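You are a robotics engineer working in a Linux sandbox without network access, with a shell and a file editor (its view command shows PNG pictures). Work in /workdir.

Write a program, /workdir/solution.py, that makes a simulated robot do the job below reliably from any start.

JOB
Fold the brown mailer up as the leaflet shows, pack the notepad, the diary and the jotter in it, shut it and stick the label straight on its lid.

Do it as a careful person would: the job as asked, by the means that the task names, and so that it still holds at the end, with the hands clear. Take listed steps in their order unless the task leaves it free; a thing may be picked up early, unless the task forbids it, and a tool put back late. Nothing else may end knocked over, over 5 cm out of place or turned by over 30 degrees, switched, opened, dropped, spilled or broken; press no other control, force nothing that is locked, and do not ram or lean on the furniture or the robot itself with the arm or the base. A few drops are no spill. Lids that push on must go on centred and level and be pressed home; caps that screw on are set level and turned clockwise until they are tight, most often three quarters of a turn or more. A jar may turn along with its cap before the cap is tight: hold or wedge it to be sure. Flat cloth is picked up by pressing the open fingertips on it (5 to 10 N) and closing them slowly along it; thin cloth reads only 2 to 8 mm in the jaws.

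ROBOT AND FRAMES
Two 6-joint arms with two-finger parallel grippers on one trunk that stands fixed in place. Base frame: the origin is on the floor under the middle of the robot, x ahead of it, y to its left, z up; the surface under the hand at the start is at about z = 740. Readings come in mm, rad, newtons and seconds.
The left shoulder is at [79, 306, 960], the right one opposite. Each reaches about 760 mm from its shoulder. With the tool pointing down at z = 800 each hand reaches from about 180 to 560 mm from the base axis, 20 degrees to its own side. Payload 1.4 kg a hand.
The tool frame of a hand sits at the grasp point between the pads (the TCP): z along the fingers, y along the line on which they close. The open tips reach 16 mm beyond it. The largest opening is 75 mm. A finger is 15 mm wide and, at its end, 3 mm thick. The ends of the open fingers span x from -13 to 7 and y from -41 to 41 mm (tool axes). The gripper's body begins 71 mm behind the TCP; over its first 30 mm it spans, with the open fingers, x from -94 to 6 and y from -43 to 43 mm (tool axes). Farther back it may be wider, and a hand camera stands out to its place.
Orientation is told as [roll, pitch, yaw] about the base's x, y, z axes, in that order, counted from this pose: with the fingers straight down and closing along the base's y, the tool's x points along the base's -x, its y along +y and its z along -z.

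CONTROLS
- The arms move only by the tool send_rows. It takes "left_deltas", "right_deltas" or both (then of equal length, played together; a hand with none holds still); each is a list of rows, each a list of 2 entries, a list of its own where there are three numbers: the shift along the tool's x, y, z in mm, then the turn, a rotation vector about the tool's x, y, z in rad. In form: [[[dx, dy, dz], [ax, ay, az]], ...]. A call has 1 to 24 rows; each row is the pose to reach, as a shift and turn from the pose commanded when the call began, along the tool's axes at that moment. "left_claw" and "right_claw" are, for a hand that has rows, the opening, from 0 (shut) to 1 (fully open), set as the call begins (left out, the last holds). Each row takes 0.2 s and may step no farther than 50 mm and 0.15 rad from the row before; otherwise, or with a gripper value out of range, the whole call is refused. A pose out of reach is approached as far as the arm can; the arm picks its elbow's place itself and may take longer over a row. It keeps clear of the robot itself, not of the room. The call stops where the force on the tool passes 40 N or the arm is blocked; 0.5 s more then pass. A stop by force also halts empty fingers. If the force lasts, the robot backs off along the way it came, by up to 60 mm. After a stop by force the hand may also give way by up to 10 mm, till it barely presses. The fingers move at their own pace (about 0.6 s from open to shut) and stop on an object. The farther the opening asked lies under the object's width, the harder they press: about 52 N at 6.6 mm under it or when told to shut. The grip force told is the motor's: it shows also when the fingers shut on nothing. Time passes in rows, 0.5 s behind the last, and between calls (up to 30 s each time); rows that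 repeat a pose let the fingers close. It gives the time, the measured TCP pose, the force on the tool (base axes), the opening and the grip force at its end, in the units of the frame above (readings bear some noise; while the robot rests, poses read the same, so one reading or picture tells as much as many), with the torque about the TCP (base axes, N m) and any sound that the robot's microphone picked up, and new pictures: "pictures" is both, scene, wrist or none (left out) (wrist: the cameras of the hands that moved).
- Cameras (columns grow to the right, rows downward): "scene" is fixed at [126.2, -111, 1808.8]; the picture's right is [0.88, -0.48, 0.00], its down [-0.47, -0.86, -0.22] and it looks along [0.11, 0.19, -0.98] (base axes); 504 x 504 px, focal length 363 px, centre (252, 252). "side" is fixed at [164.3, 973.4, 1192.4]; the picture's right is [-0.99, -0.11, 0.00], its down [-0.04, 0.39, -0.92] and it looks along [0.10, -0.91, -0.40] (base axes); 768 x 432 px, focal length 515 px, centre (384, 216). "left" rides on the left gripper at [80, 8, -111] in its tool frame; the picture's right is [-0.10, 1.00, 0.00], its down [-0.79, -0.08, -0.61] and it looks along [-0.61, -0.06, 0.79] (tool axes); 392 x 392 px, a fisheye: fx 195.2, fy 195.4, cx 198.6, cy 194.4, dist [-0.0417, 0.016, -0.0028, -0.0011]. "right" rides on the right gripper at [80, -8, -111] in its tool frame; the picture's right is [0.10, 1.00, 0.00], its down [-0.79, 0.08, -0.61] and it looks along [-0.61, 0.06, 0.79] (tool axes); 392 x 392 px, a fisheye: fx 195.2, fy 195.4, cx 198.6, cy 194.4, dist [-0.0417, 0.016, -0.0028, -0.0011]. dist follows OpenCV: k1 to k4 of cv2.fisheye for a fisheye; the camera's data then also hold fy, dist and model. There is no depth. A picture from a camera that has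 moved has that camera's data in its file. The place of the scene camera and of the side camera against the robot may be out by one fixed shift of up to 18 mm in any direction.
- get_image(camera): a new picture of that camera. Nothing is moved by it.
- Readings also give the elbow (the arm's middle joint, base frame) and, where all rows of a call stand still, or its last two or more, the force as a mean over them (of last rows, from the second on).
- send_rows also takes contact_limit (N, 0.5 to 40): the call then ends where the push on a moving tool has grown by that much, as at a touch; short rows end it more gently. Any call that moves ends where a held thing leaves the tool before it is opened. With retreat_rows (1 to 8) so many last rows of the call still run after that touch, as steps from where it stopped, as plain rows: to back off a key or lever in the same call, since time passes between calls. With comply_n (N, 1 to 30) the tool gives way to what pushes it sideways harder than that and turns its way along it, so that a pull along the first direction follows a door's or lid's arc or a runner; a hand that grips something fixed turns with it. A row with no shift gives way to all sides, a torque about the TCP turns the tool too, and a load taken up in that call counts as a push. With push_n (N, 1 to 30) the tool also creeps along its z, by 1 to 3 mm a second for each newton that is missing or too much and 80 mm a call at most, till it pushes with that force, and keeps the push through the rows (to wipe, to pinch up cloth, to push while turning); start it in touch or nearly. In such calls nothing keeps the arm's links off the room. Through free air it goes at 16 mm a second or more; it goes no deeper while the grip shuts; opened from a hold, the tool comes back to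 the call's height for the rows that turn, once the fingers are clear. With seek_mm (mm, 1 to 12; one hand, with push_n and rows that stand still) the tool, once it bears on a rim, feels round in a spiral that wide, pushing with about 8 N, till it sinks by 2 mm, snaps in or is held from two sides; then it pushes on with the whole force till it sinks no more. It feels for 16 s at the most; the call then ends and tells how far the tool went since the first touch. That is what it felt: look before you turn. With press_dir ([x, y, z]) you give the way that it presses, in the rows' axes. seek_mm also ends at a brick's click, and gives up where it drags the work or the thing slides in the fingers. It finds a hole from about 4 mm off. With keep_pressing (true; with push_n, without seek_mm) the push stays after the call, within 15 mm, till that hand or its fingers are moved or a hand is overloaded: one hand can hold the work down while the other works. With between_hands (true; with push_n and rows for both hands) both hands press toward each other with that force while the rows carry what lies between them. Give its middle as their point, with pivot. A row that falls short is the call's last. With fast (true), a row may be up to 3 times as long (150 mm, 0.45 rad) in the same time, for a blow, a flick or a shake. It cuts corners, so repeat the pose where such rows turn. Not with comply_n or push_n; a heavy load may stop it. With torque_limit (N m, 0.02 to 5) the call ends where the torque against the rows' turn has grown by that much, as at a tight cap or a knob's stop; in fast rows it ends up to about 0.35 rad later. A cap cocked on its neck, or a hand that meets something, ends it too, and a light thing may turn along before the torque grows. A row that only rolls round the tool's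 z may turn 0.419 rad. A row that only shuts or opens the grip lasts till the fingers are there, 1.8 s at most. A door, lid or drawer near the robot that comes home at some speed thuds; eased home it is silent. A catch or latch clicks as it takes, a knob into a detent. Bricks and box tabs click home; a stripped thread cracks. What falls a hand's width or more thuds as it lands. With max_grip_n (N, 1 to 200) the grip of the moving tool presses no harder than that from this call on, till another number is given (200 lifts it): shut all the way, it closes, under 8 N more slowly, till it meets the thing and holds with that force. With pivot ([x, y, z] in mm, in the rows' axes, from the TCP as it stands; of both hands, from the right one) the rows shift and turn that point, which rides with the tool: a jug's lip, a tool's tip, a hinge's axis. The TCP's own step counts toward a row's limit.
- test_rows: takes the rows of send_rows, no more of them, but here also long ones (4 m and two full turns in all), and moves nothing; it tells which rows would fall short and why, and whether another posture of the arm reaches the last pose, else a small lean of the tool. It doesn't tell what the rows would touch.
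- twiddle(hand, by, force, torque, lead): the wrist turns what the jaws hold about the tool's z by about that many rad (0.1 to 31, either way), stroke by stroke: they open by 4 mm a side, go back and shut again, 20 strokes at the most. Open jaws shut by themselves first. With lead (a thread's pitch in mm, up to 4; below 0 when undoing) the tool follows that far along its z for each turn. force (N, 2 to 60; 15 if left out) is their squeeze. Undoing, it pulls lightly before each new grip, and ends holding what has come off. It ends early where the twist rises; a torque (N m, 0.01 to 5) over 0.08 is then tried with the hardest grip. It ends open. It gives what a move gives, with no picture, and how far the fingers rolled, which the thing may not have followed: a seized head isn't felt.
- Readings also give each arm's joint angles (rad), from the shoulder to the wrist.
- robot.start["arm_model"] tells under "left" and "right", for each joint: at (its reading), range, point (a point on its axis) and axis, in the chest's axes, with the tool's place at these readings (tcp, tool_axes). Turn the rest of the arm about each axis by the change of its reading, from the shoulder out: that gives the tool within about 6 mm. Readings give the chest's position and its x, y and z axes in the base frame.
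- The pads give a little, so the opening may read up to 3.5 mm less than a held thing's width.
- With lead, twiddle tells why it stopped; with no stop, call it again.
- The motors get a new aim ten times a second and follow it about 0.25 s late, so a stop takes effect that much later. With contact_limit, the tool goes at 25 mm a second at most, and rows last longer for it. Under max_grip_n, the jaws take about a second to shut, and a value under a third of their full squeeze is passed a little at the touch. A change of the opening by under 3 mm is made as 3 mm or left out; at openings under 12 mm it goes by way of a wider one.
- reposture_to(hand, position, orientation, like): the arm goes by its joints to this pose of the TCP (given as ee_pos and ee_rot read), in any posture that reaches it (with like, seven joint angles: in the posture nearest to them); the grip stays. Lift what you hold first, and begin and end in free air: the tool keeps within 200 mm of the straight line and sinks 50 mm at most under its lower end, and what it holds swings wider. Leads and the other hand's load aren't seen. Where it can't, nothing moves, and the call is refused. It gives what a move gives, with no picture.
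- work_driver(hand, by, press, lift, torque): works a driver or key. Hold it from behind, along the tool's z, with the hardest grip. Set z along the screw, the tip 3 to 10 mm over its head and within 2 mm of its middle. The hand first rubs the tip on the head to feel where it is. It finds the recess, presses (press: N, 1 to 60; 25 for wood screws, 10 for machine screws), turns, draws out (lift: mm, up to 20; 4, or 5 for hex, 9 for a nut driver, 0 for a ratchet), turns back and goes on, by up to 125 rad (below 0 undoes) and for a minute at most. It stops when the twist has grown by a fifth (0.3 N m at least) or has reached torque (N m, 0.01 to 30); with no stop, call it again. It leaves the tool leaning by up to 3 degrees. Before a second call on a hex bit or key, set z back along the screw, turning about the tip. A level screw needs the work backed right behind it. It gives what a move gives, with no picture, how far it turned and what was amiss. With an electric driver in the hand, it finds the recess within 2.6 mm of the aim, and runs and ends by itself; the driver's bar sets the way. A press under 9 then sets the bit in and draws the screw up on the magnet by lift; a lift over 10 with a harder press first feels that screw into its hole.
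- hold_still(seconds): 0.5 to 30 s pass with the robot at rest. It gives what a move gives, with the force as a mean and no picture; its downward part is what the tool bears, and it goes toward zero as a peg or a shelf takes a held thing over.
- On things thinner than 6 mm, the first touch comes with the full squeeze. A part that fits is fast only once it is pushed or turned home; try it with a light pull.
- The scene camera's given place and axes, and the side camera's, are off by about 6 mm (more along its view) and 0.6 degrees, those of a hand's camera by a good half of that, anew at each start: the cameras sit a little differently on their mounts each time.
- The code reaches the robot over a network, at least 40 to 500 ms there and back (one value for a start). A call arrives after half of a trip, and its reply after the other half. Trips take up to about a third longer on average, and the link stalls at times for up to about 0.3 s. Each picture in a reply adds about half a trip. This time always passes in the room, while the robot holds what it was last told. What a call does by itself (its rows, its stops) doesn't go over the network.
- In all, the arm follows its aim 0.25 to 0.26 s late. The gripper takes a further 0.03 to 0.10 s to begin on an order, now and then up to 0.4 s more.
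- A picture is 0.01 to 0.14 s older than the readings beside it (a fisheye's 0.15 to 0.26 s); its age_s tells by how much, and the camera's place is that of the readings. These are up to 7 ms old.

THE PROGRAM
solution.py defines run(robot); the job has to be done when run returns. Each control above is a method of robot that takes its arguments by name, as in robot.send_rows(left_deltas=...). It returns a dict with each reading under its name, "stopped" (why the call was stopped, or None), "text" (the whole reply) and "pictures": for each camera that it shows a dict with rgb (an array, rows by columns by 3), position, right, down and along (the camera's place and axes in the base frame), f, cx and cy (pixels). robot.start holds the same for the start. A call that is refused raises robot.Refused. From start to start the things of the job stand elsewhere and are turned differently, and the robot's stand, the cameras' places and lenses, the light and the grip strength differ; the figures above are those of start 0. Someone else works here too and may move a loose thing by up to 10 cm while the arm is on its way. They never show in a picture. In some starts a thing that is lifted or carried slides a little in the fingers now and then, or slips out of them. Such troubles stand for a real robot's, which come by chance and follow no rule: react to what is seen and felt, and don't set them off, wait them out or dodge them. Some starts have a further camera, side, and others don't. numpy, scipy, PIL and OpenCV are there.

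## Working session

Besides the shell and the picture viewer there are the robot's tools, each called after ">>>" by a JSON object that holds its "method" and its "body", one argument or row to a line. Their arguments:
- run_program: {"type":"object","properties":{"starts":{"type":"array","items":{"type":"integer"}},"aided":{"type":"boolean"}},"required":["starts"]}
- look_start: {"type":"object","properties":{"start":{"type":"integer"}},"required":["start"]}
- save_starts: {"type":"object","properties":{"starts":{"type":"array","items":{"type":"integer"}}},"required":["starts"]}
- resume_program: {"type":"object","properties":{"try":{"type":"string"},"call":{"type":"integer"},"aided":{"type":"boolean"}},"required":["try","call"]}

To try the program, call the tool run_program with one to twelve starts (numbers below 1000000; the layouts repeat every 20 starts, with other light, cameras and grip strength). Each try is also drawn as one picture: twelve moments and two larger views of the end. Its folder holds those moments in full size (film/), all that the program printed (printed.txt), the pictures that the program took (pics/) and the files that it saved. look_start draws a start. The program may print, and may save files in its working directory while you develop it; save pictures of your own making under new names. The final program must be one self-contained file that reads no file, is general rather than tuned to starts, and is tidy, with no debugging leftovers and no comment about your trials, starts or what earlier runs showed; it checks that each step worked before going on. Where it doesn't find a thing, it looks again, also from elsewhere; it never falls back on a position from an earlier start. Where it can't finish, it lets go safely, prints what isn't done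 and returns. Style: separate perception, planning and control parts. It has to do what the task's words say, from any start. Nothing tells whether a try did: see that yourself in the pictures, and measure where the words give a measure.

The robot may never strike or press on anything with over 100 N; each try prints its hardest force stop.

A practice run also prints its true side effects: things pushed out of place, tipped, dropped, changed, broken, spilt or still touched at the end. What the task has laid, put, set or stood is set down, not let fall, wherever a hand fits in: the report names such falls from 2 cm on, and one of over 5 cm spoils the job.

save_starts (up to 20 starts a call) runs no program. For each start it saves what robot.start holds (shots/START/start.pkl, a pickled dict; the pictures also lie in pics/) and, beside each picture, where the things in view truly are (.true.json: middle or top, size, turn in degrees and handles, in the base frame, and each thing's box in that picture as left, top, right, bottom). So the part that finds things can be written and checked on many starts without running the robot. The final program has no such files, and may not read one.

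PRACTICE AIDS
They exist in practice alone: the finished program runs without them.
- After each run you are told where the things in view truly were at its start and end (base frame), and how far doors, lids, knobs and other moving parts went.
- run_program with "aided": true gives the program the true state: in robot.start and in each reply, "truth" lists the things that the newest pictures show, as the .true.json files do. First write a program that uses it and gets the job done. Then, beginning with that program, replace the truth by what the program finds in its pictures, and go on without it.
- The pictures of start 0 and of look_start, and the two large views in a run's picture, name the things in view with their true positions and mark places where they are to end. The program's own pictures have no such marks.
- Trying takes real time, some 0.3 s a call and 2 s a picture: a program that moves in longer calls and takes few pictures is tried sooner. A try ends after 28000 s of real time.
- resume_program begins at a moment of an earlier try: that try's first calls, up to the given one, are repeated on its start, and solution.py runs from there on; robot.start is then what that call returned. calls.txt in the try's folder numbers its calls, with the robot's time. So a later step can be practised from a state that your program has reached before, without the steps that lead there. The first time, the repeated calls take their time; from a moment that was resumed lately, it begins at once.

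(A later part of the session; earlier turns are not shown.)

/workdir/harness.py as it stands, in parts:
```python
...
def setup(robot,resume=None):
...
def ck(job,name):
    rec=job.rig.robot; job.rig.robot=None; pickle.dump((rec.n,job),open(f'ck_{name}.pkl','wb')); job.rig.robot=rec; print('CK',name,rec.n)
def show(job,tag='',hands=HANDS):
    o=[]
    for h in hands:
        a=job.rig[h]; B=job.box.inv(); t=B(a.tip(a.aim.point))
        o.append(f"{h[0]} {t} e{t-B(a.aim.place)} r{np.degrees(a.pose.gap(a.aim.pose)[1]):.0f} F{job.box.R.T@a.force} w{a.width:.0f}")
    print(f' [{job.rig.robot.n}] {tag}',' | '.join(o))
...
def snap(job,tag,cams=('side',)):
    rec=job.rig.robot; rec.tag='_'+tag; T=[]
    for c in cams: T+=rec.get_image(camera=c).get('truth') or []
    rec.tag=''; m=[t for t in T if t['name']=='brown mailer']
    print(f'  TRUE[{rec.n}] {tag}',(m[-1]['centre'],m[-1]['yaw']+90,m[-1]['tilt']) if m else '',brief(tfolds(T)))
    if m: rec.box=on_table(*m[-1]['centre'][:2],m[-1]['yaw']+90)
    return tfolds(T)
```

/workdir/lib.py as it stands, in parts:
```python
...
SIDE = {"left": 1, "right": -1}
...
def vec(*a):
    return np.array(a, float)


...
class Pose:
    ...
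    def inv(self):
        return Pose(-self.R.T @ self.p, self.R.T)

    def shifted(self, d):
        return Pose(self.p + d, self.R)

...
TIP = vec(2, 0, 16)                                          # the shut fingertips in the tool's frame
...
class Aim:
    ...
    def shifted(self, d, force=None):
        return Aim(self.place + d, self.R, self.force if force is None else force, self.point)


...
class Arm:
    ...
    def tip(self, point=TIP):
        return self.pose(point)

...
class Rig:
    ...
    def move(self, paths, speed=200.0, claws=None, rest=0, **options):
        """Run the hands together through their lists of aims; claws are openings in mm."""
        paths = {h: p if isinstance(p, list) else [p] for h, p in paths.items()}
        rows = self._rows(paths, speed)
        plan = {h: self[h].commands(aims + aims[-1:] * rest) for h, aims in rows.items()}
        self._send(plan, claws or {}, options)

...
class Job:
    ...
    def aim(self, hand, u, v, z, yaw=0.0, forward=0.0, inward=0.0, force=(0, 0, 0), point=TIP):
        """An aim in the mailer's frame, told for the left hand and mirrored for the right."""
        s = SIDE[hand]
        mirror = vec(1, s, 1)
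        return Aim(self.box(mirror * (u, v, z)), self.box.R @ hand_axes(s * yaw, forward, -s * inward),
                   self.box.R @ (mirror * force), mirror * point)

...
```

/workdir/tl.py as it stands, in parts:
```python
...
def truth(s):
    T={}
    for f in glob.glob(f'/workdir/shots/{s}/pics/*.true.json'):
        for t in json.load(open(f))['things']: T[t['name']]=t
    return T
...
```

```bash
cd /workdir && cat src/e_control.py src/g_job.py harness.py solution.py tl.py mont.py build.py
```

```text
# =============================================================================
# Control
# =============================================================================

class Failed(Exception):
    """A step did not work."""


class Blocked(Failed):
    """A move was stopped or fell short."""


class Arm:
    """One arm's state: what was read last, what is aimed at and what was commanded for it."""

    def __init__(self, start, hand):
        self.hand = hand
        self.model = ArmModel(start, hand)
        self.q = self.model.at.copy()
        self.read(start)
        self.restart()

    def read(self, reply):
        h = self.hand
        R = Rotation.from_euler("xyz", reply[f"{h}_ee_rot"]).as_matrix() @ TOOL_DOWN
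        self.reading = Pose(reply[f"{h}_ee_pos"], R)
        self.q = self.model.solve(self.reading, np.array(reply[f"{h}_joint angles"])[JOINTS])[0]
        self.width = reply[f"{h}_width"]
        self.force = np.array(reply[f"{h}_ft_force"], float)

    def restart(self):
        """Take the arm's present place as its aim and its command."""
        self.command = self.reading
        self.aim_q, self.slack = self.q.copy(), np.zeros(6)
        self.aim = Aim(self.tip(), self.pose.R)

    @property
    def pose(self):
        return self.model.true(self.q)

    def tip(self, point=TIP):
        return self.pose(point)

    def commands(self, aims):
        """For each aim: the joints it needs, the lead against their friction, and the pose to command."""
        q, slack, out = self.aim_q, self.slack, []
        for aim in aims:
            new, miss = self.model.solve(aim.pose, q, self.model.true, margin=0.02)
            if miss > 3:
                raise Blocked(f"the {self.hand} hand cannot reach {aim.place.round()}")
            slack = np.clip(slack + (new - q) / np.radians(0.2), -1, 1)
            q = new
            joints = q + FRICTION * slack + self.model.give(q, aim.point, aim.force)
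            out.append((aim, q, slack, self.model.told(np.clip(joints, self.model.low, self.model.high))))
        return out


class Rig:
    """Both arms, moved by true poses and forces."""

    ROW_TIME, ROW_SHIFT, ROW_TURN, ROWS = 0.2, 48.0, 0.145, 24

    def __init__(self, robot):
        self.robot = robot
        self.arms = {hand: Arm(robot.start, hand) for hand in HANDS}
        self.cameras = set(robot.start["pictures"])
        self.heard = ""

    def __getitem__(self, hand):
        return self.arms[hand]

    def picture(self, camera):
        return Picture(camera, self.robot.get_image(camera=camera)["pictures"][camera])

    def move(self, paths, speed=200.0, claws=None, rest=0, **options):
        """Run the hands together through their lists of aims; claws are openings in mm."""
        paths = {h: p if isinstance(p, list) else [p] for h, p in paths.items()}
        rows = self._rows(paths, speed)
        plan = {h: self[h].commands(aims + aims[-1:] * rest) for h, aims in rows.items()}
        self._send(plan, claws or {}, options)

    def grip(self, hand, opening, rows=3, **options):
        arm = self[hand]
        self._send({hand: [(arm.aim, arm.aim_q, arm.slack, arm.command)] * rows}, {hand: opening}, options)

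    def settle(self, hands, tolerance=1.0, tries=3):
        """Work off what friction has left between hands in free air and their aims."""
        for attempt in range(tries):
            plan = {}
            for arm in (self[h] for h in hands):
                if np.linalg.norm(arm.tip(arm.aim.point) - arm.aim.place) < tolerance:
                    continue
                left = arm.aim_q - arm.q
                ahead = arm.model.solve(arm.command, arm.q)[0] - arm.q
                lead = np.where(np.sign(ahead) == np.sign(left), np.abs(ahead), 0.9 * FRICTION)
                lead = np.clip(lead, 0.7 * FRICTION, 2.0 * FRICTION) * np.sign(left)
                lead = np.where(np.abs(left) > np.radians(0.07), lead, 0.0)
                plan[arm.hand] = [(arm.aim, arm.aim_q, np.clip(lead / FRICTION, -1, 1),
                                   arm.model.told(arm.aim_q + lead))] * 2
            if not plan:
                return
            self._send(plan, {}, {})

    def _rows(self, paths, speed):
        rows = {h: [] for h in paths}
        now = {h: self[h].aim for h in paths}
        for leg in range(max(map(len, paths.values()))):
            goals = {h: path[min(leg, len(path) - 1)] for h, path in paths.items()}
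            count = 1
            for h, goal in goals.items():
                shift, turn = Pose(now[h].pose(goal.point), now[h].R).gap(Pose(goal.place, goal.R))
                count = max(count, shift / min(speed * self.ROW_TIME, 40.0), turn / 0.12,
                            np.linalg.norm(goal.force - now[h].force) / 3.0)
            count = int(np.ceil(count))
            for h, goal in goals.items():
                rows[h] += [now[h].toward(goal, (i + 1) / count) for i in range(count)]
            now = goals
        return rows

    def _split_long_rows(self, plan):
        last = {h: self[h].command for h in plan}
        out = {h: [] for h in plan}
        for row in zip(*plan.values()):
            row = dict(zip(plan, row))
            gaps = np.array([last[h].gap(row[h][3]) for h in plan])
            count = max(1, int(np.ceil((gaps / (self.ROW_SHIFT, self.ROW_TURN)).max())))
            for h in plan:
                out[h] += [row[h][:3] + (last[h].toward(row[h][3], (i + 1) / count),) for i in range(count)]
                last[h] = row[h][3]
        return out

    def _send(self, plan, claws, options):
        plan = self._split_long_rows(plan)
        self.heard = ""
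        for first in range(0, len(next(iter(plan.values()))), self.ROWS):
            call = dict(options)
            for h, rows in plan.items():
                steps = [self[h].command.inv() @ row[3] for row in rows[first:first + self.ROWS]]
                call[f"{h}_deltas"] = [[s.p.tolist(), rotvec(s.R).tolist()] for s in steps]
                if h in claws:
                    call[f"{h}_claw"] = float(np.clip(claws[h] / FULL_OPENING, 0, 1))
            reply = self.robot.send_rows(**call)
            self.heard += reply["text"]
            for arm in self.arms.values():
                arm.read(reply)
            if reply["stopped"] or "out of reach" in reply["text"]:
                for h in plan:
                    self[h].restart()
                raise Blocked(reply["stopped"] or re.search(r".*out of reach.*", reply["text"]).group())
            for h, rows in plan.items():
                arm = self[h]
                arm.aim, arm.aim_q, arm.slack, arm.command = rows[first:first + self.ROWS][-1]


# =============================================================================
# The job
# =============================================================================

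class Job:
    def __init__(self, robot):
        self.rig = Rig(robot)
        self.calibration = None
        self.box = None
        self.folds = {}

    def aim(self, hand, u, v, z, yaw=0.0, forward=0.0, inward=0.0, force=(0, 0, 0), point=TIP):
        """An aim in the mailer's frame, told for the left hand and mirrored for the right."""
        s = SIDE[hand]
        mirror = vec(1, s, 1)
        return Aim(self.box(mirror * (u, v, z)), self.box.R @ hand_axes(s * yaw, forward, -s * inward),
                   self.box.R @ (mirror * force), mirror * point)

    def survey(self):
        rig = self.rig
        self.box = on_table(340, 0, 0)
        rig.move({h: self.aim(h, -20, 340, 200) for h in HANDS})
        blank = find_blank([rig.picture(c) for c in ("scene", "left", "right")])
        self.calibration = Calibration({h: rig[h].model for h in HANDS}, blank)
        for camera in rig.cameras - set(HANDS):
            self.calibration.add(rig.picture(camera))
        self.box = on_table(340, 0.6 * blank.p[1], 0)
        for view in ((0, 150, 130, 0, 0, 0), (-20, 130, 110, -70, 0, 35), (70, 130, 110, -25, 25, 20),
                     (10, 130, 100, 30, 0, 40), (-30, 190, 110, -50, -10, 5), (30, 100, 100, 0, 10, 15)):
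            rig.move({h: self.aim(h, *view) for h in HANDS}, rest=1)
            for hand in HANDS:
                self.calibration.add(rig.picture(hand))
        self.box = self.calibration.mailer
import sys,pickle,glob,cv2,os,time,numpy as np
import lib
from lib import *
class Rec:
    """dev wrapper: counts calls, logs, keeps pictures with truth"""
    def __init__(s,robot,n=0,verbose=True):
        s.rb=robot; s.start=robot.start; s.Refused=robot.Refused; s.n=n; s.T={}; s.job=None; s.verbose=verbose; s.tag=''
    def _do(s,name,kw):
        r=getattr(s.rb,name)(**kw); s.n+=1; s.last=r
        for c,p in (r.get('pictures') or {}).items():
            cv2.imwrite(f'pics/p{s.n:03d}{s.tag}_{c}.png',p['rgb'][...,::-1])
            pickle.dump(dict(pic=p,truth=r.get('truth'),box=getattr(s.job,'box',None),folds=dict(getattr(s.job,'folds',{}))),open(f'pics/p{s.n:03d}_{c}.pkl','wb'))
        if r.get('pictures'):
            for t in r.get('truth') or []: s.T[t['name']]=dict(t,n=s.n)
        if name=='send_rows':
            ex=[l for l in r['text'].split('\n') if l and not l.startswith(('time_s','left_','right_','chest','stops so far')) and 'allow a turn' not in l]
            if ex: print(f'   [{s.n}]',' | '.join(ex)[:260])
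        return r
    def __getattr__(s,name): return lambda **kw:s._do(name,kw)
def setup(robot,resume=None):
    sys.stdout=open('log.txt','w',buffering=1); np.set_printoptions(precision=1,suppress=True,linewidth=200)
    if resume:
        n,job=pickle.load(open(glob.glob(f'/workdir/runs/{resume[0]}*/ck_{resume[1]}.pkl')[0],'rb')); rec=Rec(robot,n); job.rig.robot=rec
        off=np.linalg.norm(np.array(robot.start['left_ee_pos'])-job.rig['left'].reading.p) if 'left_ee_pos' in robot.start else -1
        print('resumed at',n,'off',round(off,1))
    else:
        rec=Rec(robot); job=Job(rec)
    rec.job=job
    return job,rec
def ck(job,name):
    rec=job.rig.robot; job.rig.robot=None; pickle.dump((rec.n,job),open(f'ck_{name}.pkl','wb')); job.rig.robot=rec; print('CK',name,rec.n)
def show(job,tag='',hands=HANDS):
    o=[]
    for h in hands:
        a=job.rig[h]; B=job.box.inv(); t=B(a.tip(a.aim.point))
        o.append(f"{h[0]} {t} e{t-B(a.aim.place)} r{np.degrees(a.pose.gap(a.aim.pose)[1]):.0f} F{job.box.R.T@a.force} w{a.width:.0f}")
    print(f' [{job.rig.robot.n}] {tag}',' | '.join(o))
SH={'front wall':'front','back wall':'back','lid':'lid'}
for h in HANDS:
    for a,b in (('front ear','front ear'),('back ear','back ear'),('outer wall','outer'),('wall top','top'),('inner wall','inner'),('lid wing','wing')): SH[f'{h} {a}']=f'{h} {b}'
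def tfolds(truth): return {SH.get(t['name'][13:],'tuck' if 'now' in t else None):t['now'] for t in truth or [] if 'now' in t}
def brief(f): return ' '.join(f"{n if ' ' not in n else n[0].upper()+''.join(w[0] for w in n.split()[1:])}={a:.0f}" for n,a in sorted(f.items()) if abs(a)>.6)
def snap(job,tag,cams=('side',)):
    rec=job.rig.robot; rec.tag='_'+tag; T=[]
    for c in cams: T+=rec.get_image(camera=c).get('truth') or []
    rec.tag=''; m=[t for t in T if t['name']=='brown mailer']
    print(f'  TRUE[{rec.n}] {tag}',(m[-1]['centre'],m[-1]['yaw']+90,m[-1]['tilt']) if m else '',brief(tfolds(T)))
    if m: rec.box=on_table(*m[-1]['centre'][:2],m[-1]['yaw']+90)
    return tfolds(T)
import sys
sys.path.insert(0,'/workdir')
from harness import *
def run(robot):
    job,rec=setup(robot); rig=job.rig
    job.survey(); print(job.box.p,job.box.yaw); ck(job,'survey')
    h='left'; rig.move({'right':job.aim('right',-40,350,200)}); data=[]
    for w,ori in ((0,(0,0,0)),(0,(0,20,0)),(0,(0,40,0)),(0,(-20,0,0)),(0,(-90,0,-15)),(0,(-90,0,50)),(0,(0,0,20)),(0,(0,0,45)),(75,(0,0,20)),(75,(0,0,50))):
        pt=TIP+(0,w/2,0)
        rig.move({h:job.aim(h,10,70,20,*ori,point=pt)},claws={h:w}); show(job,'above',[h]); rig.settle([h]); show(job,'settled',[h])
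        rig.move({h:job.aim(h,10,70,7,*ori,point=pt)},speed=60)
        rig.move({h:job.aim(h,10,70,3,*ori,point=pt,force=(0,0,-5))},speed=15,rest=1); show(job,f'touch {w} {ori}',[h])
        p=rig.picture(h); c=locate_camera(p,job.calibration.camera(p),job.box); m=rig[h].model
        if c: print('     by picture',(c[0]@(m.mount@nudge(m.errors[6:12])).inv())(pt))
        if ori in((0,0,0),(0,0,20)) and w==0:
            for F in ((0,0,-20),(0,-5,-20),(0,5,-20),(5,0,-20),(-5,0,-20)):
                rig.move({h:job.aim(h,10,70,3,*ori,point=pt,force=F)},rest=1); show(job,f'F {F}',[h])
        rig.move({h:[job.aim(h,10,70,3,*ori,point=pt),job.aim(h,10,70,25,*ori,point=pt)]})
    snap(job,'end')
import json,glob,pickle,numpy as np,cv2
def truth(s):
    T={}
    for f in glob.glob(f'/workdir/shots/{s}/pics/*.true.json'):
        for t in json.load(open(f))['things']: T[t['name']]=t
    return T
def start(s): return pickle.load(open(f'/workdir/shots/{s}/start.pkl','rb'))
def proj(c,P):
    P=np.asarray(P,float)-np.array(c['position'])
    x,y,z=P@np.array(c['right']),P@np.array(c['down']),P@np.array(c['along'])
    if c.get('model')=='fisheye':
        r=np.hypot(x,y)+1e-9; th=np.arctan2(r,z); k=c['dist']; t2=th*th
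        d=th*(1+t2*(k[0]+t2*(k[1]+t2*(k[2]+t2*k[3]))))
        return np.stack([c['cx']+c['f']*d*x/r,c['cy']+c['fy']*d*y/r],-1)
    return np.stack([c['cx']+c['f']*x/z,c['cy']+c['f']*y/z],-1)
def rect(c,ctr,a,ur,vr,z,k=2):
    u=np.arange(ur[1],ur[0],-1/k); v=np.arange(vr[1],vr[0],-1/k)
    V,U=np.meshgrid(v,u)
    P=np.stack([ctr[0]+U*np.cos(a)-V*np.sin(a),ctr[1]+U*np.sin(a)+V*np.cos(a),0*U+z],-1)
    p=proj(c,P).astype(np.float32)
    return cv2.remap(c['rgb'],p[...,0]-.5,p[...,1]-.5,cv2.INTER_CUBIC)
def save(n,im): cv2.imwrite('/workdir/v/'+n+'.png',im[...,::-1])
def mpose(T):
    import lib
    m=T['brown mailer']; a=m['yaw']+90
    P=lib.panel_poses({}); 
    H={'left inner wall':(0,222.4),'right inner wall':(0,-222.4),'left front ear':(-82.7,152),'right front ear':(-82.7,-152),'left back ear':(82.7,152),'right back ear':(82.7,-152)}
    A=[(0,0)]; B=[m['centre'][:2]]
    for n,h in H.items():
        if 'brown mailer '+n in T: A.append(h); B.append(T['brown mailer '+n]['handles'][0][:2])
    A=np.array(A,float);B=np.array(B,float)
    if len(A)>2:
        a0=A-A.mean(0); b0=B-B.mean(0); a=np.degrees(np.arctan2((a0[:,0]*b0[:,1]-a0[:,1]*b0[:,0]).sum(),(a0*b0).sum()))
    c=B.mean(0)-lib.rz(a)[:2,:2]@A.mean(0)
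    return lib.on_table(*c,a)
def overlay(pic,cam,pose,folds,k=2,all=False):
    import lib
    im=cv2.resize(pic.rgb,None,fx=k,fy=k,interpolation=cv2.INTER_CUBIC)
    px=pic.project(lib.SHAPE.edges(pose,folds)[0][:,1],cam) if all else lib.silhouette(pic,cam,pose,folds)[2]
    for p in px:
        if np.abs(p).max()<3000: cv2.circle(im,tuple(np.round((p+.5)*k-.5).astype(int).tolist()),1,(255,0,255),-1)
    return im
import sys,cv2,glob,os,numpy as np
# mont.py run cols height item[:x0,y0,x1,y1] ...   item = glob in runs/<run>*/pics (or a path); writes v/a.png
run,cols,H=sys.argv[1],int(sys.argv[2]),int(sys.argv[3]); ims=[]
if os.path.exists('/workdir/v/a.png'): os.remove('/workdir/v/a.png')
for a in sys.argv[4:]:
    f,*c=a.split(':')
    for f in sorted(glob.glob(f) if '/' in f else glob.glob(f'/workdir/runs/{run}*/pics/{f}.png')):
        im=cv2.imread(f)
        if c: x0,y0,x1,y1=map(int,c[0].split(',')); im=im[y0:y1,x0:x1]
        im=(255*(im/255.)**.8).astype(np.uint8)
        im=cv2.resize(im,(int(im.shape[1]*H/im.shape[0]),H),interpolation=cv2.INTER_CUBIC if H>im.shape[0] else cv2.INTER_AREA)
        cv2.putText(im,f.split('/')[-1][:-4],(3,14),0,.5,(0,255,255),1); ims.append(im)
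rows=[np.hstack(ims[i:i+cols]) for i in range(0,len(ims),cols)]; W=max(r.shape[1] for r in rows)
cv2.imwrite('/workdir/v/a.png',np.vstack([np.pad(r,((0,0),(0,W-r.shape[1]),(0,0))) for r in rows]))
import glob,sys
s=''.join(open(f).read() for f in sorted(glob.glob('/workdir/src/*.py')))
open('/workdir/lib.py','w').write(s)
if 'final' in sys.argv: open('/workdir/solution.py','w').write(s)
```

View /workdir/start0/pics/000_scene.png

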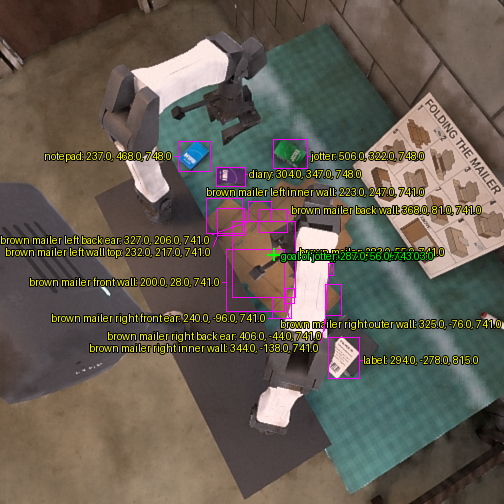

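View /workdir/start0/pics/000_side.png

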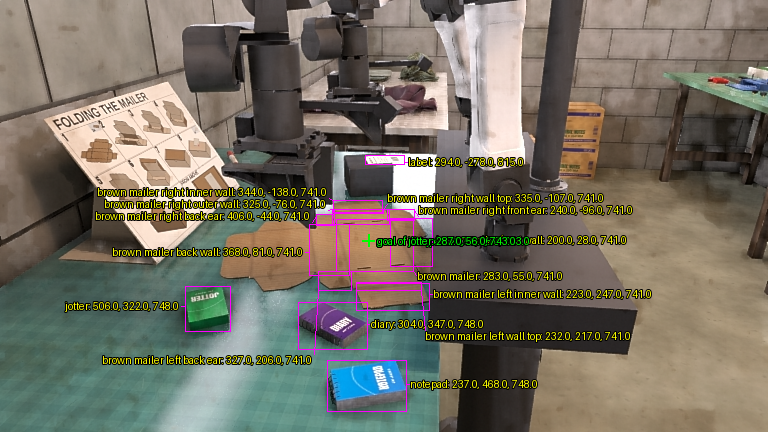

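```bash
cd /workdir && python3 -c "
import tl,json
T=tl.truth(4)
for n,t in T.items():
    print(json.dumps({k:v for k,v in t.items() if k not in('box',)}))
"; cat runs/009_start4/log.txt | head -40; ls runs/009_start4 runs/009_start4/pics | head -60
```

```text
{"name": "brown mailer", "centre": [401.0, 107.0, 741.0], "size": [216.0, 118.0, 3.0], "yaw": -95.0, "tilt": 0, "foot_top_z": [740.0, 743.0]}
{"name": "notepad", "centre": [380.0, 444.0, 748.0], "size": [90.0, 56.0, 16.0], "yaw": 79.0, "tilt": 0, "foot_top_z": [740.0, 756.0]}
{"name": "brown mailer inside", "top": [405.0, 107.0, 743.0], "size": [172.0, 91.0], "yaw": -95.0}
{"name": "diary", "centre": [557.0, 352.0, 748.0], "size": [90.0, 56.0, 16.0], "yaw": 38.0, "tilt": 0, "foot_top_z": [740.0, 756.0]}
{"name": "jotter", "centre": [635.0, 451.0, 748.0], "size": [90.0, 56.0, 16.0], "yaw": 5.0, "tilt": 0, "foot_top_z": [740.0, 756.0]}
{"name": "label", "centre": [559.0, -234.0, 815.0], "size": [62.0, 90.0, 0.0], "yaw": -109.0, "tilt": 0, "foot_top_z": [814.0, 816.0]}
{"name": "brown mailer right front ear", "centre": [304.0, -16.0, 741.0], "handles": [[306.0, -37.0, 741.0]], "moves": "turns", "axis": [-1.0, 0.08, 0.0], "pivot": [304.0, 10.0, 741.0], "now": -0.0, "shut_open": [90.0, 0.0]}
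{"name": "brown mailer front wall", "centre": [314.0, 115.0, 741.0], "moves": "turns", "axis": [0.08, 1.0, 0.0], "pivot": [343.0, 112.0, 741.0], "now": 0.0, "shut_open": [90.0, 0.0]}
{"name": "brown mailer right outer wall", "centre": [390.0, -30.0, 741.0], "moves": "turns", "axis": [-1.0, 0.08, 0.0], "pivot": [392.0, -1.0, 741.0], "now": 0.0, "shut_open": [90.0, 0.0]}
{"name": "brown mailer right wall top", "centre": [387.0, -62.0, 741.0], "moves": "turns", "axis": [-1.0, 0.08, 0.0], "pivot": [387.0, -59.0, 741.0], "now": 0.0, "shut_open": [90.0, 0.0]}
{"name": "brown mailer right inner wall", "centre": [384.0, -94.0, 741.0], "handles": [[382.0, -115.0, 741.0]], "moves": "turns", "axis": [-1.0, 0.08, 0.0], "pivot": [387.0, -65.0, 741.0], "now": 0.0, "shut_open": [90.0, 0.0]}
{"name": "brown mailer right back ear", "centre": [477.0, -31.0, 741.0], "handles": [[471.0, -51.0, 741.0]], "moves": "turns", "axis": [-1.0, 0.08, 0.0], "pivot": [481.0, -5.0, 741.0], "now": 0.0, "shut_open": [90.0, 0.0]}
{"name": "brown mailer back wall", "centre": [489.0, 100.0, 741.0], "moves": "turns", "axis": [-0.08, -1.0, 0.0], "pivot": [460.0, 102.0, 741.0], "now": -0.0, "shut_open": [90.0, 0.0]}
{"name": "brown mailer left front ear", "centre": [326.0, 245.0, 741.0], "handles": [[332.0, 265.0, 741.0]], "moves": "turns", "axis": [1.0, -0.08, 0.0], "pivot": [322.0, 219.0, 741.0], "now": -0.0, "shut_open": [90.0, 0.0]}
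{"name": "brown mailer left outer wall", "centre": [413.0, 244.0, 741.0], "moves": "turns", "axis": [1.0, -0.08, 0.0], "pivot": [411.0, 215.0, 741.0], "now": 0.0, "shut_open": [90.0, 0.0]}
{"name": "brown mailer right lid wing", "centre": [566.0, -26.0, 741.0], "handles": [[577.0, -46.0, 741.0]], "moves": "turns", "axis": [-1.0, 0.08, 0.0], "pivot": [565.0, -4.0, 741.0], "now": 0.0, "shut_open": [90.0, 0.0]}
[397.9 106.  740. ] -4.984760004823434
CK survey 24
 [26] above l [ 7.7 71.8 19.9] e[-2.3  1.8 -0.1] r0 F[-6.3  1.1  1.2] w0
 [29] settled l [10.4 69.9 19.9] e[ 0.4 -0.1 -0.1] r0 F[ 1.9 -0.3 -2.4] w0
 [31] touch 0 (0, 0, 0) l [ 9.9 69.5  6. ] e[-0.1 -0.5  3. ] r0 F[ 1.  -0.1  9.5] w0
     by picture [ 8.1 68.9  3. ]
 [33] F (0, 0, -20) l [ 9.6 70.2  4.6] e[-0.4  0.2  1.6] r0 F[ 2.7 -0.1 23.4] w0
 [34] F (0, -5, -20) l [ 9.3 67.2  4.8] e[-0.7 -2.8  1.8] r0 F[ 1.4  4.4 23.1] w0
 [35] F (0, 5, -20) l [10.  72.8  4.7] e[-0.   2.8  1.7] r1 F[ 0.9 -3.2 23.6] w0
 [36] F (5, 0, -20) l [11.3 70.9  4.6] e[1.3 0.9 1.6] r0 F[-4.9  0.6 22.7] w0
 [37] F (-5, 0, -20) l [ 5.4 69.5  3.8] e[-4.6 -0.5  0.8] r1 F[ 4.4  0.2 22.9] w0
 [39] above l [ 9.8 69.9 18.9] e[-0.2 -0.1 -1.1] r0 F[ 5.7 -0.8 -1.4] w0
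 [40] settled l [10.1 70.3 20.7] e[0.1 0.3 0.7] r0 F[ 2.5 -0.5 -1.9] w0
 [42] touch 0 (0, 20, 0) l [ 8.8 71.   6.1] e[-1.2  1.   3.1] r0 F[ 0.7 -0.1 10.6] w0
     by picture [ 7.4 68.6  4.1]
 [45] above l [ 9.1 71.1 19.1] e[-0.9  1.1 -0.9] r0 F[ 4.3 -1.9 -3.6] w0
 [48] settled l [10.8 70.5 20. ] e[0.8 0.5 0. ] r0 F[ 3.   0.4 -1.7] w0
 [50] touch 0 (0, 40, 0) l [ 8.7 71.3  6. ] e[-1.3  1.3  3. ] r0 F[-1.7  0.8 13.8] w0
     by picture [ 7.4 70.1  5.4]
 [53] above l [ 8.3 70.6 20.2] e[-1.7  0.6  0.2] r0 F[-6.4  1.2  1.4] w0
 [56] settled l [ 9.  70.7 19.9] e[-1.   0.7 -0.1] r1 F[-0.8 -1.2 -1.3] w0
 [58] touch 0 (-20, 0, 0) l [10.  70.1  6.3] e[-0.   0.1  3.3] r0 F[-1.7  0.7  8.7] w0
     by picture [ 6.6 68.4  3.1]
 [61] above l [ 9.6 70.7 18.8] e[-0.4  0.7 -1.2] r0 F[ 6.5 -3.1 -2.8] w0
 [64] settled l [12.2 69.5 22.2] e[ 2.2 -0.5  2.2] r0 F[-1.4  1.1  0.4] w0
 [66] touch 0 (-90, 0, -15) l [11.7 68.4  8.3] e[ 1.7 -1.6  5.3] r1 F[-0.2 -0.9  9.4] w0
     by picture [ 7.8 68.3  5.3]
 [69] above l [ 9.3 70.6 19.3] e[-0.7  0.6 -0.7] r0 F[-5.  -1.5  0.9] w0
 [72] settled l [11.7 69.6 19.7] e[ 1.7 -0.4 -0.3] r0 F[ 1.9  0.5 -0.7] w0
 [74] touch 0 (-90, 0, 50) l [10.2 65.3  7.9] e[ 0.2 -4.7  4.9] r2 F[-2.5 -0.1  8.4] w0
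     by picture [ 6.8 65.3  6.5]
 [77] above l [ 9.3 69.5 20.2] e[-0.7 -0.5  0.2] r0 F[-6.9 -0.2  1.4] w0
 [77] settled l [ 9.3 69.5 20.2] e[-0.7 -0.5  0.2] r0 F[-6.9 -0.2  1.4] w0
 [79] touch 0 (0, 0, 20) l [ 9.7 70.1  5.8] e[-0.3  0.1  2.8] r0 F[-3.9  1.2 10.1] w0
     by picture [ 6.8 69.3  3.9]
 [81] F (0, 0, -20) l [ 9.2 70.9  4.2] e[-0.8  0.9  1.2] r0 F[-0.1  1.  22.6] w0
 [82] F (0, -5, -20) l [ 9.  69.3  4.6] e[-1.  -0.7  1.6] r0 F[-0.8  4.8 22.7] w0
 [83] F (0, 5, -20) l [ 9.6 74.   3.8] e[-0.4  4.   0.8] r1 F[-1.4 -3.  23. ] w0
 [84] F (5, 0, -20) l [10.8 71.4  4.2] e[0.8 1.4 1.2] r1 F[-5.5  1.5 22.8] w0
 [85] F (-5, 0, -20) l [ 4.7 71.1  3.4] e[-5.3  1.1  0.4] r1 F[ 2.  -0.1 23. ] w0
runs/009_start4:
calls.txt
ck_survey.pkl
film
film.png
log.txt
pics
printed.txt
solution.py

runs/009_start4/pics:
000_left.json
000_left.png
000_right.json
000_right.png
000_scene.json
000_scene.png
000_side.json
000_side.png
002_scene.json
002_scene.png
003_left.json
003_left.png
004_right.json
004_right.png
005_scene.json
005_scene.png
006_side.json
006_side.png
008_left.json
008_left.png
009_right.json
009_right.png
012_left.json
012_left.png
013_right.json
013_right.png
015_left.json
015_left.png
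016_right.json
016_right.png
019_left.json
019_left.png
020_right.json
020_right.png
023_left.json
023_left.png
024_right.json
024_right.png
026_left.json
026_left.png
027_right.json
027_right.png
037_left.json
037_left.png
050_left.json
050_left.png
060_left.json
060_left.png
069_left.json
```

```bash
cd /workdir && cat > solution.py <<'EOF'
import sys
sys.path.insert(0,'/workdir')
from harness import *
def run(robot):
    job,rec=setup(robot,('009','survey')); rig=job.rig
    A=job.aim; L,R='left','right'
    pad=TIP+(0,-37.5,0); v=50; R0=57.5
    def arc(th,r=R0,pre=0,tan=0,down=0,tilt=20,pt=pad,dz=3):
        t=np.radians(th); rad=vec(-np.cos(t),0,np.sin(t)); tg=vec(np.sin(t),0,np.cos(t))
        p=vec(-59+2.5,v,1.5+dz)+r*rad
        return A(L,*p,-90,tilt,0,force=-pre*rad+tan*tg+vec(0,0,-down),point=pt)
    rig.move({L:arc(0,R0+5).shifted((0,0,40)),R:A(R,30,85,40,0,0,20)},claws={L:75,R:0})
    rig.move({L:arc(0,R0+5).shifted((0,0,6)),R:A(R,30,85,12,0,0,20)},speed=80)
    rig.move({L:arc(0,R0+5,down=3),R:A(R,30,85,6,0,0,20,force=(0,0,-4))},speed=15,rest=1); show(job,'touch')
    snap(job,'touch',('left','side'))
    rig.move({R:A(R,30,85,6,0,0,20,force=(0,0,-20))})
    rig.move({L:arc(0,R0,pre=7,down=2)},speed=10,rest=1); show(job,'preload'); snap(job,'pre',('left',))
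    ck(job,'pre')
    for ths in ((3,6,10),(15,20),(25,30),(35,40,45)):
        rig.move({L:[arc(t,R0,pre=7,tan=1) for t in ths]},speed=30); show(job,f'arc {ths[-1]}'); snap(job,'arc',('left',))
    rig.move({L:[arc(45,R0,pre=0),arc(40,R0+20)]},speed=60); show(job,'released'); snap(job,'rel',('left','side'))
    ck(job,'rel')
EOF
```

```text
(no output)
```

>>> {"method": "resume_program", "body": {
  "try": "runs/009_start4",
  "call": 24,
  "aided": true
}}

```text
start 4: the program ran to its end; ended at 45 s after 19 calls; force stops 0; side effects: order box is still touched; picture: runs/010_start4/film.png
truly, at the start (base frame, mm): brown mailer middle [401.0, 107.0, 741.0], turned -95.0 degrees; notepad middle [380.0, 444.0, 748.0], turned 79.0 degrees; brown mailer inside top [405.0, 107.0, 743.0], turned -95.0 degrees; diary middle [557.0, 352.0, 748.0], turned 38.0 degrees; jotter middle [635.0, 451.0, 748.0], turned 5.0 degrees; label middle [559.0, -234.0, 815.0], turned -109.0 degrees; brown mailer right front ear middle [304.0, -16.0, 741.0], turned to -0.0 degrees (shut 90.0, open 0.0); brown mailer front wall middle [314.0, 115.0, 741.0], turned to 0.0 degrees (shut 90.0, open 0.0); brown mailer right outer wall middle [390.0, -30.0, 741.0], turned to 0.0 degrees (shut 90.0, open 0.0); brown mailer right wall top middle [387.0, -62.0, 741.0], turned to 0.0 degrees (shut 90.0, open 0.0); brown mailer right inner wall middle [384.0, -94.0, 741.0], turned to 0.0 degrees (shut 90.0, open 0.0); brown mailer right back ear middle [477.0, -31.0, 741.0], turned to 0.0 degrees (shut 90.0, open 0.0); brown mailer back wall middle [489.0, 100.0, 741.0], turned to -0.0 degrees (shut 90.0, open 0.0); brown mailer left front ear middle [326.0, 245.0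, 741.0], turned to -0.0 degrees (shut 90.0, open 0.0); brown mailer left outer wall middle [413.0, 244.0, 741.0], turned to 0.0 degrees (shut 90.0, open 0.0); brown mailer right lid wing middle [566.0, -26.0, 741.0], turned to 0.0 degrees (shut 90.0, open 0.0)
truly, at the end (base frame, mm): brown mailer middle [401.0, 107.0, 741.0], turned -95.0 degrees; notepad middle [380.0, 444.0, 748.0], turned 79.0 degrees; brown mailer inside top [405.0, 107.0, 743.0], turned -95.0 degrees; diary middle [557.0, 352.0, 748.0], turned 38.0 degrees; jotter middle [635.0, 451.0, 748.0], turned 5.0 degrees; label middle [559.0, -234.0, 815.0], turned -109.0 degrees; brown mailer right outer wall middle [390.0, -30.0, 741.0], turned to 0.0 degrees (shut 90.0, open 0.0); brown mailer right back ear middle [477.0, -31.0, 741.0], turned to 0.0 degrees (shut 90.0, open 0.0); brown mailer right wall top middle [387.0, -62.0, 742.0], turned to -0.0 degrees (shut 90.0, open 0.0); brown mailer front wall middle [314.0, 115.0, 742.0], turned to -0.0 degrees (shut 90.0, open 0.0); brown mailer right inner wall middle [384.0, -94.0, 742.0], turned to -0.0 degrees (shut 90.0, open 0.0); brown mailer back wall middle [489.0, 100.0, 741.0], turned to 0.0 degrees (shut 90.0, open 0.0); brown mailer left front ear middle [326.0, 245.0, 742.0], turned to 0.0 degrees (shut 90.0, open 0.0); brown mailer right front ear middle [304.0, -16.0, 742.0], turned to 0.0 degrees (shut 90.0, open 0.0); brown mailer left outer wall middle [413.0, 244.0, 742.0], turned to -0.0 degrees (shut 90.0, open 0.0); brown mailer right lid wing middle [566.0, -26.0, 742.0], turned to 0.0 degrees (shut 90.0, open 0.0)
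truly, parts that move: brown mailer right front ear turns from 90 (shut) to 0 (open) degrees: -0 at the start, -0 to -0 on the way, 0 at the end; brown mailer front wall turns from 90 (shut) to 0 (open) degrees: 0 at the start, 0 to 0 on the way, -0 at the end; brown mailer right outer wall turns from 90 (shut) to 0 (open) degrees: 0 at the start, 0 to 0 on the way, 0 at the end; brown mailer right wall top turns from 90 (shut) to 0 (open) degrees: 0 at the start, 0 to 0 on the way, -0 at the end; brown mailer right inner wall turns from 90 (shut) to 0 (open) degrees: 0 at the start, 0 to 0 on the way, -0 at the end; brown mailer right back ear turns from 90 (shut) to 0 (open) degrees: 0 at the start, 0 to 0 on the way, 0 at the end; brown mailer back wall turns from 90 (shut) to 0 (open) degrees: -0 at the start, -0 to -0 on the way, 0 at the end; brown mailer left front ear turns from 90 (shut) to 0 (open) degrees: -0 at the start, -0 to -0 on the way, 0 at the end
```

```bash
cd /workdir && cat runs/010*/log.txt && python3 mont.py 010 4 330 'p*_left' 
```

```text
resumed at 24 off 0.2
 [27] touch l [-124.    52.9    2.3] e[-5.   2.9 -2.2] r1 F[-0.7  1.4  6.5] w75 | r [ 26.7 -88.6   2.5] e[-3.3 -3.6 -3.5] r1 F[0.4 0.9 5.2] w0
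  TRUE[29] touch ([401.0, 107.0, 741.0], -5.0, 0) 
 [31] preload l [-75.   34.1  17.3] e[ 39.  -15.9  12.8] r8 F[-3.   0.5  2.4] w75 | r [ 26.1 -90.3  -1.2] e[-3.9 -5.3 -7.2] r2 F[-1.1 -0.7 21.4] w0
  TRUE[32] pre ([401.0, 107.0, 741.0], -5.0, 0) 
CK pre 32
 [33] arc 10 l [-68.7  32.7  31.3] e[ 44.4 -17.3  16.8] r10 F[-0.6 -0.6 -2.2] w75 | r [ 26.1 -90.3  -1.2] e[-3.9 -5.3 -7.2] r2 F[-1.5 -0.3 19.8] w0
  TRUE[34] arc ([401.0, 107.0, 741.0], -5.0, 0) 
 [35] arc 20 l [-69.4  35.3  38.9] e[ 41.1 -14.7  14.7] r9 F[-0.2 -0.  -1.7] w75 | r [ 26.1 -90.3  -1.2] e[-3.9 -5.3 -7.2] r2 F[-0.9 -0.5 19.8] w0
  TRUE[36] arc ([401.0, 107.0, 741.0], -5.0, 0) 
 [37] arc 30 l [-69.6  36.7  45.1] e[ 36.7 -13.3  11.8] r8 F[ 0.2 -1.  -3.7] w75 | r [ 26.1 -90.3  -1.2] e[-3.9 -5.3 -7.2] r2 F[-0.9  0.1 20. ] w0
  TRUE[38] arc ([401.0, 107.0, 741.0], -5.0, 0) 
 [39] arc 45 l [-70.1  39.5  51.1] e[ 27.1 -10.5   5.9] r6 F[-1.3 -0.5 -2.9] w75 | r [ 26.1 -90.3  -1.1] e[-3.9 -5.3 -7.1] r2 F[-0.7 -1.  20.6] w0
  TRUE[40] arc ([401.0, 107.0, 741.0], -5.0, 0) 
 [41] released l [-116.8   51.2   53.8] e[-1.   1.2 -0.5] r0 F[ 5.2 -2.1 -1.3] w75 | r [ 26.1 -90.3  -1.1] e[-3.9 -5.3 -7.1] r2 F[-1.5 -0.8 19.9] w0
  TRUE[43] rel ([401.0, 107.0, 741.0], -5.0, 0) 
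CK rel 43
```

View /workdir/v/a.png

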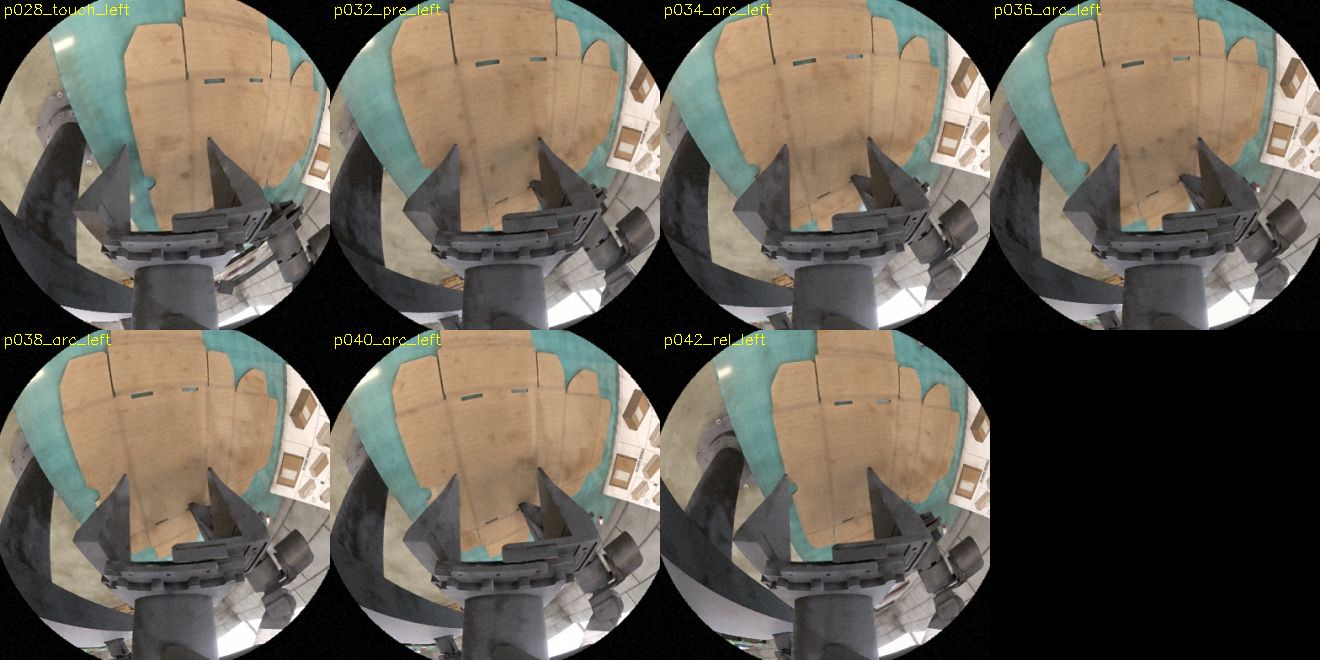

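```bash
cd /workdir && cat > solution.py <<'EOF'
import sys
sys.path.insert(0,'/workdir')
from harness import *
def run(robot):
    job,rec=setup(robot,('009','survey')); rig=job.rig
    A=job.aim; L,R='left','right'
    pad=TIP+(0,-37.5,0); v=50; R0=57.5
    here=lambda h:job.box.inv()(rig[h].tip(rig[h].aim.point))*(1,SIDE[h],1)
    P=lambda p,F=(0,0,0):A(L,*p,-90,20,0,force=F,point=pad)
    rig.move({L:P((-121,v,40)),R:A(R,30,85,40,0,0,20)},claws={L:75,R:0})
    rig.move({L:P((-121,v,9)),R:A(R,30,85,12,0,0,20)},speed=80)
    rig.move({L:P((-121,v,2),(0,0,-5)),R:A(R,30,85,4,0,0,20,force=(0,0,-4))},speed=15,rest=1); show(job,'touch')
    t=here(L); rig.move({R:A(R,*here(R),0,0,20,force=(0,0,-20))})
    rig.move({L:P((-114,v,t[2]),(14,0,-6))},speed=10,rest=1); show(job,'slid'); snap(job,'pre',('left',))
    e=here(L); c=e+(R0,0,0)
    ck(job,'pre')
    def arc(th,r=R0,pre=0,tan=0):
        t=np.radians(th); rad=vec(-np.cos(t),0,np.sin(t)); tg=vec(np.sin(t),0,np.cos(t))
        return P(c+r*rad,-pre*rad+tan*tg)
    for ths in ((0,3,6,10),(15,20),(25,30),(35,40,45)):
        rig.move({L:[arc(t,R0,pre=9,tan=1) for t in ths]},speed=30); show(job,f'arc {ths[-1]}',[L]); snap(job,'arc',('left',))
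    rig.move({L:[arc(45,R0,pre=0),arc(40,R0+20)]},speed=60); show(job,'released'); snap(job,'rel',('left','side'))
    ck(job,'rel')
EOF
```

```text
(no output)
```

>>> {"method": "resume_program", "body": {
  "try": "runs/009_start4",
  "call": 24,
  "aided": true
}}

```text
start 4: the program ran to its end; ended at 48 s after 17 calls; force stops 0; side effects: order box is still touched; picture: runs/011_start4/film.png
truly, at the start (base frame, mm): brown mailer middle [401.0, 107.0, 741.0], turned -95.0 degrees; notepad middle [380.0, 444.0, 748.0], turned 79.0 degrees; brown mailer inside top [405.0, 107.0, 743.0], turned -95.0 degrees; diary middle [557.0, 352.0, 748.0], turned 38.0 degrees; jotter middle [635.0, 451.0, 748.0], turned 5.0 degrees; label middle [559.0, -234.0, 815.0], turned -109.0 degrees; brown mailer right front ear middle [304.0, -16.0, 741.0], turned to -0.0 degrees (shut 90.0, open 0.0); brown mailer front wall middle [314.0, 115.0, 741.0], turned to 0.0 degrees (shut 90.0, open 0.0); brown mailer right outer wall middle [390.0, -30.0, 741.0], turned to 0.0 degrees (shut 90.0, open 0.0); brown mailer right wall top middle [387.0, -62.0, 741.0], turned to 0.0 degrees (shut 90.0, open 0.0); brown mailer right inner wall middle [384.0, -94.0, 741.0], turned to 0.0 degrees (shut 90.0, open 0.0); brown mailer right back ear middle [477.0, -31.0, 741.0], turned to 0.0 degrees (shut 90.0, open 0.0); brown mailer back wall middle [489.0, 100.0, 741.0], turned to -0.0 degrees (shut 90.0, open 0.0); brown mailer left front ear middle [326.0, 245.0, 741.0], turned to -0.0 degrees (shut 90.0, open 0.0); brown mailer left outer wall middle [413.0, 244.0, 741.0], turned to 0.0 degrees (shut 90.0, open 0.0); brown mailer right lid wing middle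 [566.0, -26.0, 741.0], turned to 0.0 degrees (shut 90.0, open 0.0)
truly, at the end (base frame, mm): brown mailer middle [411.0, 108.0, 741.0], turned -99.0 degrees; notepad middle [380.0, 444.0, 748.0], turned 79.0 degrees; brown mailer inside top [415.0, 107.0, 743.0], turned -99.0 degrees; diary middle [557.0, 352.0, 748.0], turned 38.0 degrees; jotter middle [635.0, 451.0, 748.0], turned 5.0 degrees; label middle [559.0, -234.0, 815.0], turned -109.0 degrees; brown mailer right outer wall middle [389.0, -28.0, 742.0], turned to 0.0 degrees (shut 90.0, open 0.0); brown mailer right back ear middle [476.0, -35.0, 742.0], turned to 0.1 degrees (shut 90.0, open 0.0); brown mailer right wall top middle [384.0, -60.0, 742.0], turned to 0.0 degrees (shut 90.0, open 0.0); brown mailer right inner wall middle [379.0, -91.0, 742.0], turned to 0.0 degrees (shut 90.0, open 0.0); brown mailer back wall middle [498.0, 94.0, 742.0], turned to 0.0 degrees (shut 90.0, open 0.0); brown mailer front wall middle [325.0, 122.0, 742.0], turned to 0.0 degrees (shut 90.0, open 0.0); brown mailer right front ear middle [305.0, -7.0, 742.0], turned to 0.0 degrees (shut 90.0, open 0.0); brown mailer right lid wing middle [565.0, -37.0, 742.0], turned to 0.0 degrees (shut 90.0, open 0.0); brown mailer left outer wall middle [434.0, 244.0, 742.0], turned to 0.1 degrees (shut 90.0, open 0.0); brown mailer left front ear middle [347.0, 251.0, 742.0], turned to 0.0 degrees (shut 90.0, open 0.0)
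truly, parts that move: brown mailer right front ear turns from 90 (shut) to 0 (open) degrees: -0 at the start, -0 to -0 on the way, 0 at the end; brown mailer front wall turns from 90 (shut) to 0 (open) degrees: 0 at the start, 0 to 0 on the way, 0 at the end; brown mailer right outer wall turns from 90 (shut) to 0 (open) degrees: 0 at the start, 0 to 0 on the way, 0 at the end; brown mailer right wall top turns from 90 (shut) to 0 (open) degrees: 0 at the start, 0 to 0 on the way, 0 at the end; brown mailer right inner wall turns from 90 (shut) to 0 (open) degrees: 0 at the start, 0 to 0 on the way, 0 at the end; brown mailer right back ear turns from 90 (shut) to 0 (open) degrees: 0 at the start, 0 to 0.1 on the way, 0.1 at the end; brown mailer back wall turns from 90 (shut) to 0 (open) degrees: -0 at the start, -0 to 0.1 on the way, 0 at the end; brown mailer left front ear turns from 90 (shut) to 0 (open) degrees: -0 at the start, -0 to -0 on the way, 0 at the end
```

```bash
cd /workdir && cat runs/011*/log.txt && python3 mont.py 011 3 300 'p*_left:40,40,350,300' 
```

```text
resumed at 24 off 0.1
 [27] touch l [-127.    54.     2.1] e[-6.   4.   0.1] r1 F[-1.9  1.1 12. ] w75 | r [ 27.  -88.1   2.5] e[-3.  -3.1 -1.5] r1 F[0.2 0.  4.7] w0
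 [29] slid l [-40.   21.8  27.9] e[ 74.  -28.2  25.8] r16 F[-2.8  0.7  1.1] w75 | r [ 28.5 -90.2  -0.6] e[ 1.6 -2.2 -3.1] r1 F[ 0.1  1.7 17.6] w0
  TRUE[30] pre ([411.0, 108.0, 741.0], -9.0, 0) 
CK pre 30
 [31] arc 10 l [16.9  8.  61.8] e[ 56.  -13.8  23.9] r12 F[-1.  -0.1 -2. ] w75
  TRUE[32] arc ([411.0, 108.0, 741.0], -9.0, 0) 
 [33] arc 20 l [14.5  8.9 66.7] e[ 51.  -12.9  19.1] r11 F[-0.6 -0.7 -1.3] w75
  TRUE[34] arc ([411.0, 108.0, 741.0], -9.0, 0) 
 [35] arc 30 l [12.   9.9 70.1] e[ 44.2 -11.9  13.4] r10 F[-1.8  0.2 -1.5] w75
  TRUE[36] arc ([411.0, 108.0, 741.0], -9.0, 0) 
 [37] arc 45 l [10.7 11.8 76.2] e[ 33.8 -10.    7.6] r7 F[-6.2  1.9 -0.5] w75
  TRUE[38] arc ([411.0, 108.0, 741.0], -9.0, 0) 
 [39] released l [-42.3  21.9  77. ] e[-0.4  0.1 -0.7] r0 F[ 4.2 -1.7 -1.5] w75 | r [ 28.5 -90.2  -0.6] e[ 1.6 -2.2 -3.1] r1 F[-0.3  0.9 18.2] w0
  TRUE[41] rel ([411.0, 108.0, 741.0], -9.0, 0) 
CK rel 41
```

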